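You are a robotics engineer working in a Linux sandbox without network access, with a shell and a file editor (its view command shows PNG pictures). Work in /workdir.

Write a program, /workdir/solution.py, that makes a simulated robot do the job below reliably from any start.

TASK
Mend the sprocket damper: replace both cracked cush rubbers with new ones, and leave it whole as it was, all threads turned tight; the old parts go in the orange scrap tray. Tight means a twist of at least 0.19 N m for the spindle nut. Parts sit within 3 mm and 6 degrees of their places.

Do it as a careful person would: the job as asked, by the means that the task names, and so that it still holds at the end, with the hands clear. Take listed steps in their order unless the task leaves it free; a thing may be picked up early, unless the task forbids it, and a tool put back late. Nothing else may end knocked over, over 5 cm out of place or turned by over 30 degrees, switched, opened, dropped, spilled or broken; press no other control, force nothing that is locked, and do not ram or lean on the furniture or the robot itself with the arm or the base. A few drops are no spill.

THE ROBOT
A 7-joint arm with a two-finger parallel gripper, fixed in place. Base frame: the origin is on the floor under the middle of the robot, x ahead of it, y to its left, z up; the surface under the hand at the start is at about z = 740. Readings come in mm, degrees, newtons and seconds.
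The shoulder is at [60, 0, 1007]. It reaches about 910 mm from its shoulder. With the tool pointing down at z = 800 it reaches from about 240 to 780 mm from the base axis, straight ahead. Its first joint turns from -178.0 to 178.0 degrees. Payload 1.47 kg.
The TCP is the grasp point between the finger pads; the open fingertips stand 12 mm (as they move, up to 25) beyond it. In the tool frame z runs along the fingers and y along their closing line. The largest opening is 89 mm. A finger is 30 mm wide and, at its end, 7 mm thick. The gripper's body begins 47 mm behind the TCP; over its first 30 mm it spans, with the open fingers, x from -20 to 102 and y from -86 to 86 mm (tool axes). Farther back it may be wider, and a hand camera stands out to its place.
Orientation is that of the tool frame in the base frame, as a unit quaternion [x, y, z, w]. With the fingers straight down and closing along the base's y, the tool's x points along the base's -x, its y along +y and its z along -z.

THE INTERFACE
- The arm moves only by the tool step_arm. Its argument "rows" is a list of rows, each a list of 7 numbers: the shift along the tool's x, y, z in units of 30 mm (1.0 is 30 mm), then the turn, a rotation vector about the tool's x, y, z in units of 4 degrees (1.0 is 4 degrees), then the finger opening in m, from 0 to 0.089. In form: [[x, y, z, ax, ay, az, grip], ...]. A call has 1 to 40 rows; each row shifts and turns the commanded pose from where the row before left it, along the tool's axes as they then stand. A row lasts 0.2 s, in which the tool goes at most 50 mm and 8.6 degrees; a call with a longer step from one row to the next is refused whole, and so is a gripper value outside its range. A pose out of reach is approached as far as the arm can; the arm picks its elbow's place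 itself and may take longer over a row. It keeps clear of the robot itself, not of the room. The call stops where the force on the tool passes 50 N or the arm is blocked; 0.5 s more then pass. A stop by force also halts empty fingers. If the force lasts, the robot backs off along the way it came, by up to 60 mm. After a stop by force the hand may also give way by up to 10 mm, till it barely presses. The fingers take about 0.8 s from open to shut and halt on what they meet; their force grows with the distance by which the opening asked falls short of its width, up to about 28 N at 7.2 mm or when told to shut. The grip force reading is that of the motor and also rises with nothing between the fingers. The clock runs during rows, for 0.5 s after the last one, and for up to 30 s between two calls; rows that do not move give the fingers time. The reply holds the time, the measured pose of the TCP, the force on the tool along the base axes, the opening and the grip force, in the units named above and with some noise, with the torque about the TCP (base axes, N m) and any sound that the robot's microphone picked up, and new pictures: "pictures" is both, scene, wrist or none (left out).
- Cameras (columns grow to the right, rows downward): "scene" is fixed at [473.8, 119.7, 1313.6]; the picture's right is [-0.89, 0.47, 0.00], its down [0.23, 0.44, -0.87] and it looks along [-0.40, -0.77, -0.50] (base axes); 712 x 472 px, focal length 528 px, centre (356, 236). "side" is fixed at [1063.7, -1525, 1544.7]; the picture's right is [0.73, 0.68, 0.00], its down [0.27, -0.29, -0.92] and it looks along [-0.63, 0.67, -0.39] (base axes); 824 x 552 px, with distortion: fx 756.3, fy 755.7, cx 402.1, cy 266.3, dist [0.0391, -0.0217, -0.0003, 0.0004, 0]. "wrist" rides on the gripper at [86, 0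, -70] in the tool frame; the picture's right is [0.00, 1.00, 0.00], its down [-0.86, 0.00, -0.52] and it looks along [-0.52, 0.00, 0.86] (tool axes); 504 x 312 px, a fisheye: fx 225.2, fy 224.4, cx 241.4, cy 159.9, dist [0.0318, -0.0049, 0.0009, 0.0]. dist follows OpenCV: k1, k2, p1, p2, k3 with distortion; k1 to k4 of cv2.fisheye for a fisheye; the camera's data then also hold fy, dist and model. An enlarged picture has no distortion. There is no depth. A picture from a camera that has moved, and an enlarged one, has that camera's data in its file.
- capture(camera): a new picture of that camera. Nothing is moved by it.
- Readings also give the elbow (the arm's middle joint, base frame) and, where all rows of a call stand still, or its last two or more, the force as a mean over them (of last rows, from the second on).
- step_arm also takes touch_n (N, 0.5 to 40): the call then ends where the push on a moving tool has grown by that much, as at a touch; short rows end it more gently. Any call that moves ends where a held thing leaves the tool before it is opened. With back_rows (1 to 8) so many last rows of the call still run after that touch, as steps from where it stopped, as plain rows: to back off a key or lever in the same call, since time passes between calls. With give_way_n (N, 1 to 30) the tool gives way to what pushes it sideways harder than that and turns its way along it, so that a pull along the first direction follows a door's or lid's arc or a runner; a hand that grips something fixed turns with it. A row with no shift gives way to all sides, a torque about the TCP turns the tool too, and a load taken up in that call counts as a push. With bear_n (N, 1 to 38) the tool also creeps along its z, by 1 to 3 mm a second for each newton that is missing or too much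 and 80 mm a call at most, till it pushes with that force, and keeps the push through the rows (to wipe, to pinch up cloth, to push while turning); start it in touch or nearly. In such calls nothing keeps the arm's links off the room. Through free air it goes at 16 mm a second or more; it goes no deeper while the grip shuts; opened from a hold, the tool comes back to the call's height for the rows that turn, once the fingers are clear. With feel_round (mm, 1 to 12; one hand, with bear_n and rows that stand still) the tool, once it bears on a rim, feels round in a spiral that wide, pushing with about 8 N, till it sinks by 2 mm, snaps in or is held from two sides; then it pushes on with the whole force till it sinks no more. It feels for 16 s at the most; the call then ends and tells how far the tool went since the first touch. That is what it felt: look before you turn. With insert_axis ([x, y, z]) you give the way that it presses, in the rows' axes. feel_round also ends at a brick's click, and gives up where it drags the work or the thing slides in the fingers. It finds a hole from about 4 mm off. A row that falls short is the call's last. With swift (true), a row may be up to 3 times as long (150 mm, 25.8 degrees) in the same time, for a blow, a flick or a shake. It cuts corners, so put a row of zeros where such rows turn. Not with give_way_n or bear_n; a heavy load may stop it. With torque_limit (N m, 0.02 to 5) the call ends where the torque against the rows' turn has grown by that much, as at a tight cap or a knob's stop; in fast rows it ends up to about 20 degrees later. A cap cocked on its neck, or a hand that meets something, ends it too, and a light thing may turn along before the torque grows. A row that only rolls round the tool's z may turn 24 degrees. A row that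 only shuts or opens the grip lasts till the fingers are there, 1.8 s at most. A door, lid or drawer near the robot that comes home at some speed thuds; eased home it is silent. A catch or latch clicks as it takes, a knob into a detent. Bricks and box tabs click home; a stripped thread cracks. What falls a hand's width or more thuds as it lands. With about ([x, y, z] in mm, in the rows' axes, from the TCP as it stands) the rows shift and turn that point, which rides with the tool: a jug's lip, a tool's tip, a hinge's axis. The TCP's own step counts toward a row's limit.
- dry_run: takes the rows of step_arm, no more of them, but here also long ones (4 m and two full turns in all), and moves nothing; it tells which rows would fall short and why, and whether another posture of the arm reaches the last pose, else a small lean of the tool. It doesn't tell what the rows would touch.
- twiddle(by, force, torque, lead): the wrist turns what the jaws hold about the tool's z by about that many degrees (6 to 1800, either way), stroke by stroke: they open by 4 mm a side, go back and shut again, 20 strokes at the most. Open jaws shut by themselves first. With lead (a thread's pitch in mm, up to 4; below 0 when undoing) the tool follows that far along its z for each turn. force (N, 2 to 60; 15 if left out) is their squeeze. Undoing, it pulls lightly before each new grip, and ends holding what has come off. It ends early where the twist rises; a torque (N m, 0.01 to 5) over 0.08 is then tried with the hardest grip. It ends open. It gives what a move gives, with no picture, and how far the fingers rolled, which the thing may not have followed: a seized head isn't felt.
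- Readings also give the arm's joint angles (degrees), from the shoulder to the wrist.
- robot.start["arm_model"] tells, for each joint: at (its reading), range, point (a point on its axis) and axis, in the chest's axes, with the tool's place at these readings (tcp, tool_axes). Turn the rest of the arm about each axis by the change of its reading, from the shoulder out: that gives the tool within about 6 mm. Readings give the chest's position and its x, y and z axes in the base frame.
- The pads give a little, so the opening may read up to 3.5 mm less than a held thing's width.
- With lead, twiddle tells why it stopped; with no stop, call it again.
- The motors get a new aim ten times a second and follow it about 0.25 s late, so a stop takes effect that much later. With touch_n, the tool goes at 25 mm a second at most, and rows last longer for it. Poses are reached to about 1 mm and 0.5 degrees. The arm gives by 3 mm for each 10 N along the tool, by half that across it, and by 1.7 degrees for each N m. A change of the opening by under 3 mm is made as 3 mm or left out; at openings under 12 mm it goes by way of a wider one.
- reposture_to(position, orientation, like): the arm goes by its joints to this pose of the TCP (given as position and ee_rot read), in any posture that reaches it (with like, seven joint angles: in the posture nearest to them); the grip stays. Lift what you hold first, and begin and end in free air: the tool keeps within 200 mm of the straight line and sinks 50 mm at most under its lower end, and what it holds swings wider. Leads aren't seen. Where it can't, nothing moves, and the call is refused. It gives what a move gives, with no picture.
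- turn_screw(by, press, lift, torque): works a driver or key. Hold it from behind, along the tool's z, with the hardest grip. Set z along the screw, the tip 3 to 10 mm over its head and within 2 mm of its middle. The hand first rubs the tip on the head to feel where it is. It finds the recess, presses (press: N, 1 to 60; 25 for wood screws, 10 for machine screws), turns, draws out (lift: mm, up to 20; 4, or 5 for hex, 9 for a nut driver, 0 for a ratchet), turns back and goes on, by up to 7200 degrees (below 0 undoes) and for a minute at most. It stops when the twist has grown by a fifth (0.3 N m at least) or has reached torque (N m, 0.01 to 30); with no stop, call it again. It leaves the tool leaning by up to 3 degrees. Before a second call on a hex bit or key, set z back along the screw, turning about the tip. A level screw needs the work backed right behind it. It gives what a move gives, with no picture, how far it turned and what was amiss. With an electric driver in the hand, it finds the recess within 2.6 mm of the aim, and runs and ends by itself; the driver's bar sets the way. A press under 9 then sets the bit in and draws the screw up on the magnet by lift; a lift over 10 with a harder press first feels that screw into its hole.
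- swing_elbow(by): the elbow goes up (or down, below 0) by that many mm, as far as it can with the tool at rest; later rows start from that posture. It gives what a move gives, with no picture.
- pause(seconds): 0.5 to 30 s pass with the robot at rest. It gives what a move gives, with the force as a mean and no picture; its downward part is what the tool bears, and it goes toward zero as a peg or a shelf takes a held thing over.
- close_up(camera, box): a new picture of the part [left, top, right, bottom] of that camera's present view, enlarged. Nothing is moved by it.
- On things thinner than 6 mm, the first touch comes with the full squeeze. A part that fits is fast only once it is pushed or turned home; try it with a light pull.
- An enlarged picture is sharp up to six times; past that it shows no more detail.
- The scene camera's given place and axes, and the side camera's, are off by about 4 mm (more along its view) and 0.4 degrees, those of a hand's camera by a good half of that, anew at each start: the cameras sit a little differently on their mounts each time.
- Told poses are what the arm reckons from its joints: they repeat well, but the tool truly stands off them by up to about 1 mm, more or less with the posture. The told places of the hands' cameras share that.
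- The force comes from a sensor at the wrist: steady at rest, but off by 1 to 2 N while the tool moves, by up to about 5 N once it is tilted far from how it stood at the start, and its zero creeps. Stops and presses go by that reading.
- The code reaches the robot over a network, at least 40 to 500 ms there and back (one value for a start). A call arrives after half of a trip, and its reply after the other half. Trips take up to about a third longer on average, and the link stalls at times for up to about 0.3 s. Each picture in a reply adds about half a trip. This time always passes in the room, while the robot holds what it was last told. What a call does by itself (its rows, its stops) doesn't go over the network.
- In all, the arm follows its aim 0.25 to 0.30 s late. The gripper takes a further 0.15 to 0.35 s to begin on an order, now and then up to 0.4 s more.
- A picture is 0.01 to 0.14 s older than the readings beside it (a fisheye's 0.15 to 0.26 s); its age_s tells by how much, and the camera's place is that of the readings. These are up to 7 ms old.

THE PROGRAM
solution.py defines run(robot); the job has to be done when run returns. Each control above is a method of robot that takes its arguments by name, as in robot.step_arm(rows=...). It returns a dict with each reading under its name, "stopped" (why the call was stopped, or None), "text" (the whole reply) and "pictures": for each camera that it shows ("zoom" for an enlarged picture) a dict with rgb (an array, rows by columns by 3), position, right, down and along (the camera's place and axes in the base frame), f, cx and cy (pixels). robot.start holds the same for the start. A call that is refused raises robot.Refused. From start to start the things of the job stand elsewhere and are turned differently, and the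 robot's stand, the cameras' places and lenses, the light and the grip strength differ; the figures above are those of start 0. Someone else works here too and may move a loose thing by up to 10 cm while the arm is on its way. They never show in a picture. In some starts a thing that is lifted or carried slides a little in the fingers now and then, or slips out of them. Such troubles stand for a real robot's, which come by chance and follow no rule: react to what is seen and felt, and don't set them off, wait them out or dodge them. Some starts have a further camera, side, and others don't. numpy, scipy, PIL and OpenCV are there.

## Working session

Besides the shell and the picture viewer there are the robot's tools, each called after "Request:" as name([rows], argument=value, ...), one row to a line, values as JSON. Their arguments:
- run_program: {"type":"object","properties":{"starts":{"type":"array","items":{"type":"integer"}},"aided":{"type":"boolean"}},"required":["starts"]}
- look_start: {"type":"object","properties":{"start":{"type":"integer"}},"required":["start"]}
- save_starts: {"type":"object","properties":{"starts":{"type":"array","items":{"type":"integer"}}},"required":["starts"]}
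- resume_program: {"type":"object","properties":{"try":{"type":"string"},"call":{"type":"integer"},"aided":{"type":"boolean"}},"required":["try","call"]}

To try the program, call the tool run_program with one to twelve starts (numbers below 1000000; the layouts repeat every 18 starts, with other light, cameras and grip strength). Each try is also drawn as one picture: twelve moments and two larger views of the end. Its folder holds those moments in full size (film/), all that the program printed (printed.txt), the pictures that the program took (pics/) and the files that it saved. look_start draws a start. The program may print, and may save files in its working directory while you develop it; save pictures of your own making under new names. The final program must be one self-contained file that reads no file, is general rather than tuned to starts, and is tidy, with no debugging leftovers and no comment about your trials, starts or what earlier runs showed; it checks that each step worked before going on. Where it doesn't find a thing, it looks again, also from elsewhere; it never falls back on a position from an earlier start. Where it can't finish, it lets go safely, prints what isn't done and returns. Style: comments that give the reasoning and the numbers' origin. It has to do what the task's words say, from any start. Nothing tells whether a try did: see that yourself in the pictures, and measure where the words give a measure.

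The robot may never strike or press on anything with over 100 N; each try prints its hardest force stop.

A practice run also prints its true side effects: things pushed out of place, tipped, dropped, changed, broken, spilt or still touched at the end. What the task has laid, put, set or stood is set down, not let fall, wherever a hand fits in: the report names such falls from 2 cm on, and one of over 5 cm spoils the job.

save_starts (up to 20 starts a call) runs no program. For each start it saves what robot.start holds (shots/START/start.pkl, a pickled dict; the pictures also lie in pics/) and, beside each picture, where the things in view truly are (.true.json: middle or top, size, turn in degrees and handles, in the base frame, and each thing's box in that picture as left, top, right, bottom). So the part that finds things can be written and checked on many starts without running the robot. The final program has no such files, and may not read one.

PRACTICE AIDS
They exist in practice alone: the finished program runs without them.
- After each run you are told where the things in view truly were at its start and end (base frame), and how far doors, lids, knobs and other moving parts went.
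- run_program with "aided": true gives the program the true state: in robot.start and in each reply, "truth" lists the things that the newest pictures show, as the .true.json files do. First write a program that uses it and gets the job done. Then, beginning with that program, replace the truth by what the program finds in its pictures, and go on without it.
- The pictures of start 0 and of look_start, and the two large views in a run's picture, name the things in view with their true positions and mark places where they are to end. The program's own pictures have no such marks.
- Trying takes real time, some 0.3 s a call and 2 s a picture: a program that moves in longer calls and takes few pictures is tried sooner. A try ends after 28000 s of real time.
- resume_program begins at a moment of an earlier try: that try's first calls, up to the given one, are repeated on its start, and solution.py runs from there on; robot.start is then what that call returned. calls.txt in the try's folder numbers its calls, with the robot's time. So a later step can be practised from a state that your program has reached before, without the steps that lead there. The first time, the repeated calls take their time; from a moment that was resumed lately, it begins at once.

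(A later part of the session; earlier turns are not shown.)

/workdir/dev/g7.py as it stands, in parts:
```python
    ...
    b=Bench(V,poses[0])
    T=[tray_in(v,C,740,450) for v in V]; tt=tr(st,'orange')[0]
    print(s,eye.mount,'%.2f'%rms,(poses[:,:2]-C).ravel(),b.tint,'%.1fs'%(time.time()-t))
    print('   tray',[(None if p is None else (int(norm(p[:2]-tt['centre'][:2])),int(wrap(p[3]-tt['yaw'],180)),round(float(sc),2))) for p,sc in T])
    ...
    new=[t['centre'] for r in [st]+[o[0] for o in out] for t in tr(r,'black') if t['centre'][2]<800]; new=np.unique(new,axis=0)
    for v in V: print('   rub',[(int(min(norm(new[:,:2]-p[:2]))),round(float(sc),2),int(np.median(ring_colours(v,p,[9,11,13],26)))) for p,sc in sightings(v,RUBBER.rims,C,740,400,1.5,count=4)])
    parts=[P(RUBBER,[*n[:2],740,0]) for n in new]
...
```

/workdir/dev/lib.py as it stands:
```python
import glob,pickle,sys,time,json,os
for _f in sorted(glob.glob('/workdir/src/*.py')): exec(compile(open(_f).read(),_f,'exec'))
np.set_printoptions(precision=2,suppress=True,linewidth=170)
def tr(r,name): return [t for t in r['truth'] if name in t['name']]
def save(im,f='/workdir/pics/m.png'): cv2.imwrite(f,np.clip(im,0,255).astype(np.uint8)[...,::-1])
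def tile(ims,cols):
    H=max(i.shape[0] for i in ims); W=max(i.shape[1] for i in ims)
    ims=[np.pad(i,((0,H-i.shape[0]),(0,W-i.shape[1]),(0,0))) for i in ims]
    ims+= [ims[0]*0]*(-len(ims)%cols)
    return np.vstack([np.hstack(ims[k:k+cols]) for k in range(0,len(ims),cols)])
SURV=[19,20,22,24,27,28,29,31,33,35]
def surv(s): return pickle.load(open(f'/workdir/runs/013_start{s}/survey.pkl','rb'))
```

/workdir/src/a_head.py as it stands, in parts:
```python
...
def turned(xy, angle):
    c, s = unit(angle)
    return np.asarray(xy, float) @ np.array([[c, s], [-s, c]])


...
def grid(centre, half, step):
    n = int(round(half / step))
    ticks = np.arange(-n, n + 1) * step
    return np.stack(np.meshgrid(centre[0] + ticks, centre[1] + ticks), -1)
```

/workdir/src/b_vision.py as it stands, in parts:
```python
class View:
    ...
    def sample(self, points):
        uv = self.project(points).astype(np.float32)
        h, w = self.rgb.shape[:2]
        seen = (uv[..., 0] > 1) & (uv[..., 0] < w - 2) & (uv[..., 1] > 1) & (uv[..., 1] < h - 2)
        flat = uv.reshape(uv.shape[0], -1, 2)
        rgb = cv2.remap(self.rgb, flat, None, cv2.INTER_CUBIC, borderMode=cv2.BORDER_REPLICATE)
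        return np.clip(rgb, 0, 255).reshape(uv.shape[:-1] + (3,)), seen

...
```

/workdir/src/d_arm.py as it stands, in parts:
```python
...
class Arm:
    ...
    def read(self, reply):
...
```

View /workdir/pics/m.png

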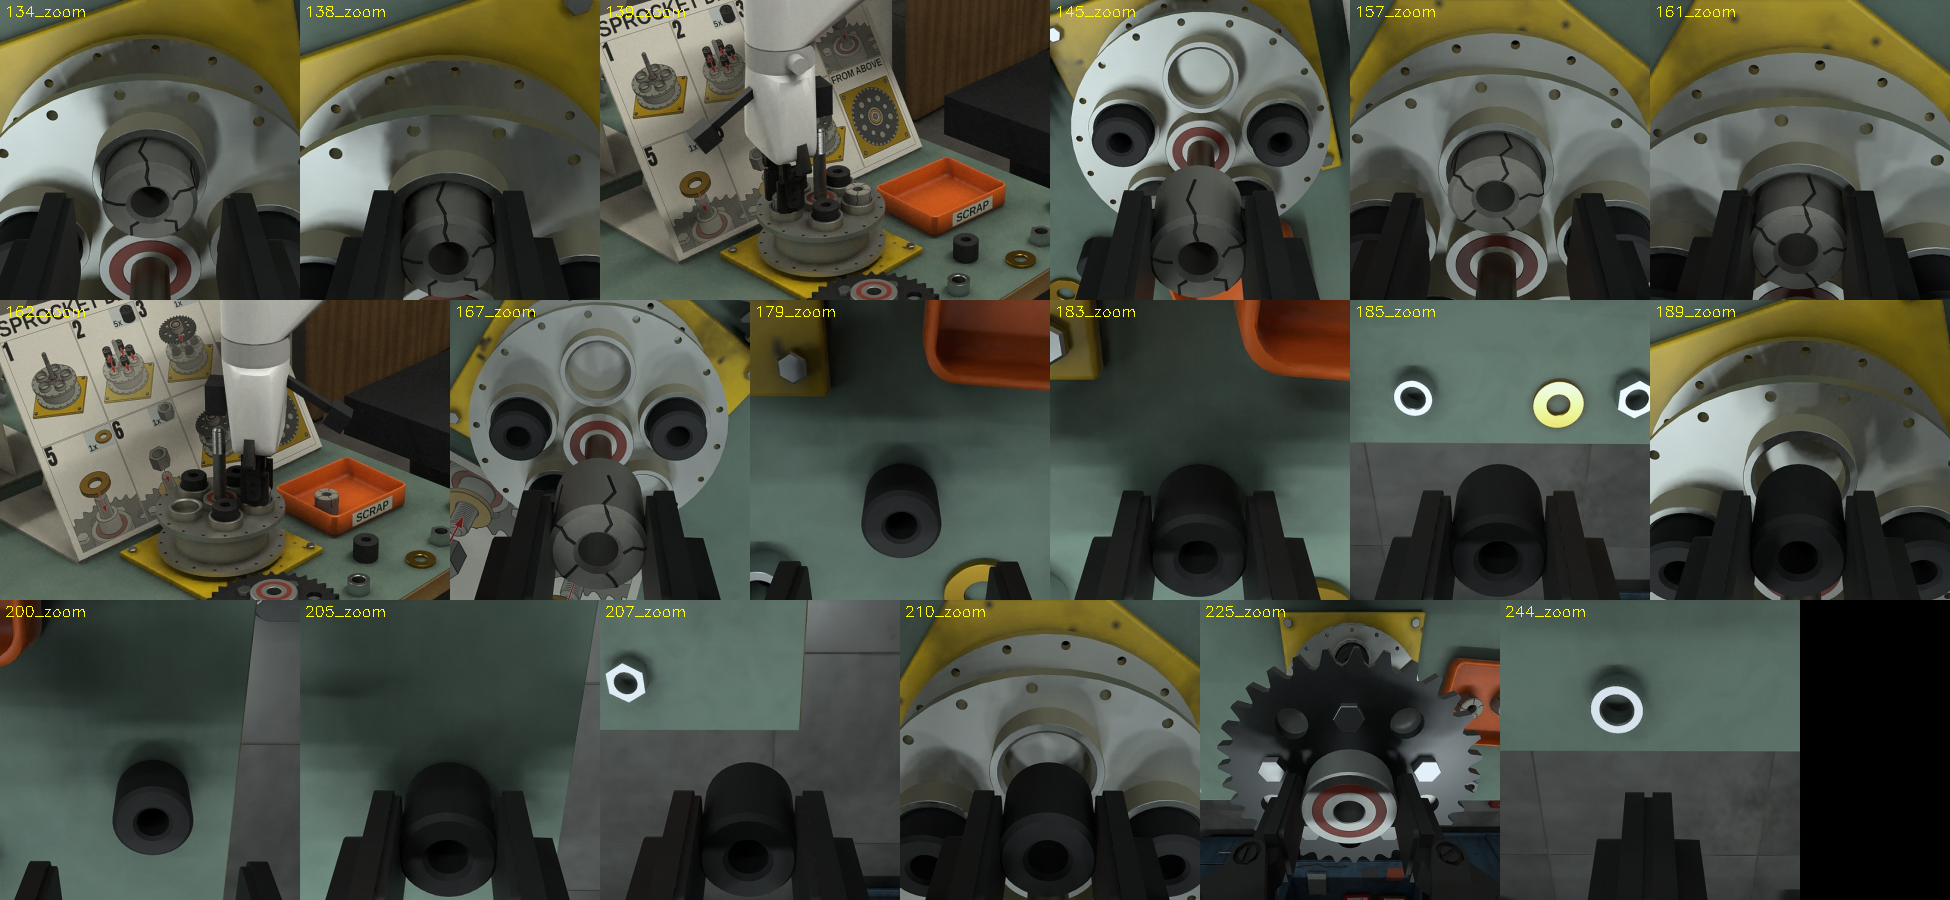

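```bash
cd /workdir && python - <<'EOF'
s=open('dev/g7.py').read()
s=s.replace("tt=tr(st,'orange')[0]","tt=[t for o in out for t in tr(o[0],'orange')][0]")
s=s.replace("    for v in V: print('   rub'","    if 0: print('   rub'")
s=s.replace("print(s,eye.mount,'%.2f'%rms,(poses[:,:2]-C).ravel(),b.tint,'%.1fs'%(time.time()-t))","print(s,'%.2f'%rms,b.tint,end='')")
open('dev/g7.py','w').write(s)
EOF
python dev/g7.py
```

```text
19 0.09 [-0.16 -0.02]   tray [(673, 82, 0.41), (4, 0, 0.94), (3, 0, 0.92), (4, 1, 0.92)]
20 0.13 [-0.08  0.08]   tray [(2, -1, 0.88), (3, 0, 0.92), (4, 0, 0.64), (4, 0, 0.51)]
22 0.14 [-0.12  0.08]   tray [(5, 0, 0.92), (643, -88, 0.41), (2, 0, 0.96), (3, 0, 0.82)]
24 0.09 [-0.1   0.15]   tray [(652, 80, 0.38), (6, 0, 0.96), (4, 0, 0.93), (1, 0, 0.95)]
27 0.09 [-0.18 -0.01]   tray [(11, 0, 0.83), (29, 0, 0.87), (15, -89, 0.58), (5, 0, 0.43)]
28 0.11 [-0.16  0.05]   tray [(1, 0, 0.89), (4, 0, 0.86), (2, 0, 0.94), (681, 47, 0.42)]
29 0.09 [-0.11  0.09]   tray [(2, -1, 0.48), (1, 0, 0.86), (4, 0, 0.84), (3, 0, 0.59)]
31 0.11 [-0.16  0.05]   tray [(0, 0, 0.95), (4, 0, 0.86), (4, 0, 0.95), (641, 72, 0.35)]
33 0.10 [-0.15  0.06]   tray [(2, 0, 0.48), (0, 0, 0.92), (5, 0, 0.92), (5, 0, 0.63)]
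35 0.13 [-0.13  0.1 ]   tray [(667, 78, 0.44), (1, 0, 0.95), (6, 0, 0.91), (4, 0, 0.96)]
```

View /workdir/pics/m.png

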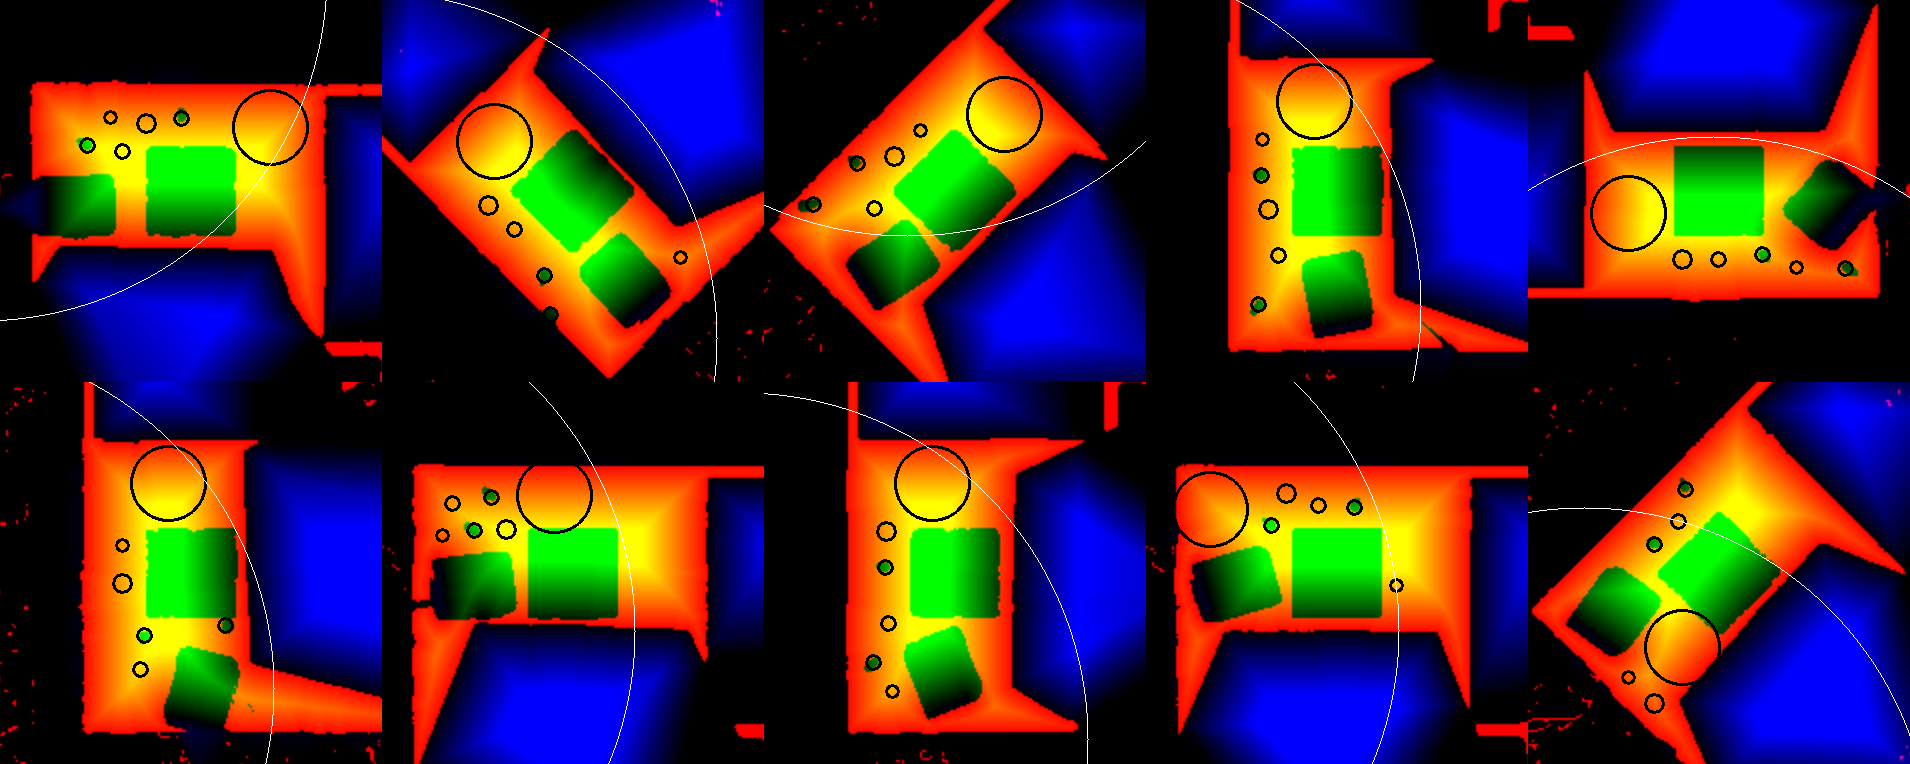

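```bash
cd /workdir && cat > dev/g8.py <<'EOF'
exec(open('/workdir/dev/lib.py').read())
ims=[]
for s in (27,24):
    st,out=surv(s)
    for o in [st]+[o[0] for o in out]: print(s,[(t['centre'],t['yaw']) for t in tr(o,'orange')])
    tt=[t for o in out for t in tr(o[0],'orange')][-1]
    for o in out:
        im=View(o[0]['pictures']['wrist']).sample(at(turned(grid((0,0),100,0.5),tt['yaw'])+tt['centre'][:2],770))[0].astype(np.uint8)
        cv2.rectangle(im,(70,90),(330,310),(0,0,255),1); ims.append(im)
save(tile(ims,4))
EOF
python dev/g8.py
```

```text
27 [([281.0, 559.0, 755.0], -131.0)]
27 [([281.0, 559.0, 755.0], -131.0)]
27 [([281.0, 559.0, 755.0], -131.0)]
27 [([281.0, 559.0, 755.0], -131.0)]
27 [([281.0, 559.0, 755.0], -131.0)]
24 [([586.0, 35.0, 755.0], -79.0)]
24 [([586.0, 35.0, 755.0], -79.0)]
24 [([586.0, 35.0, 755.0], -79.0)]
24 [([586.0, 35.0, 755.0], -79.0)]
24 [([586.0, 35.0, 755.0], -79.0)]
```

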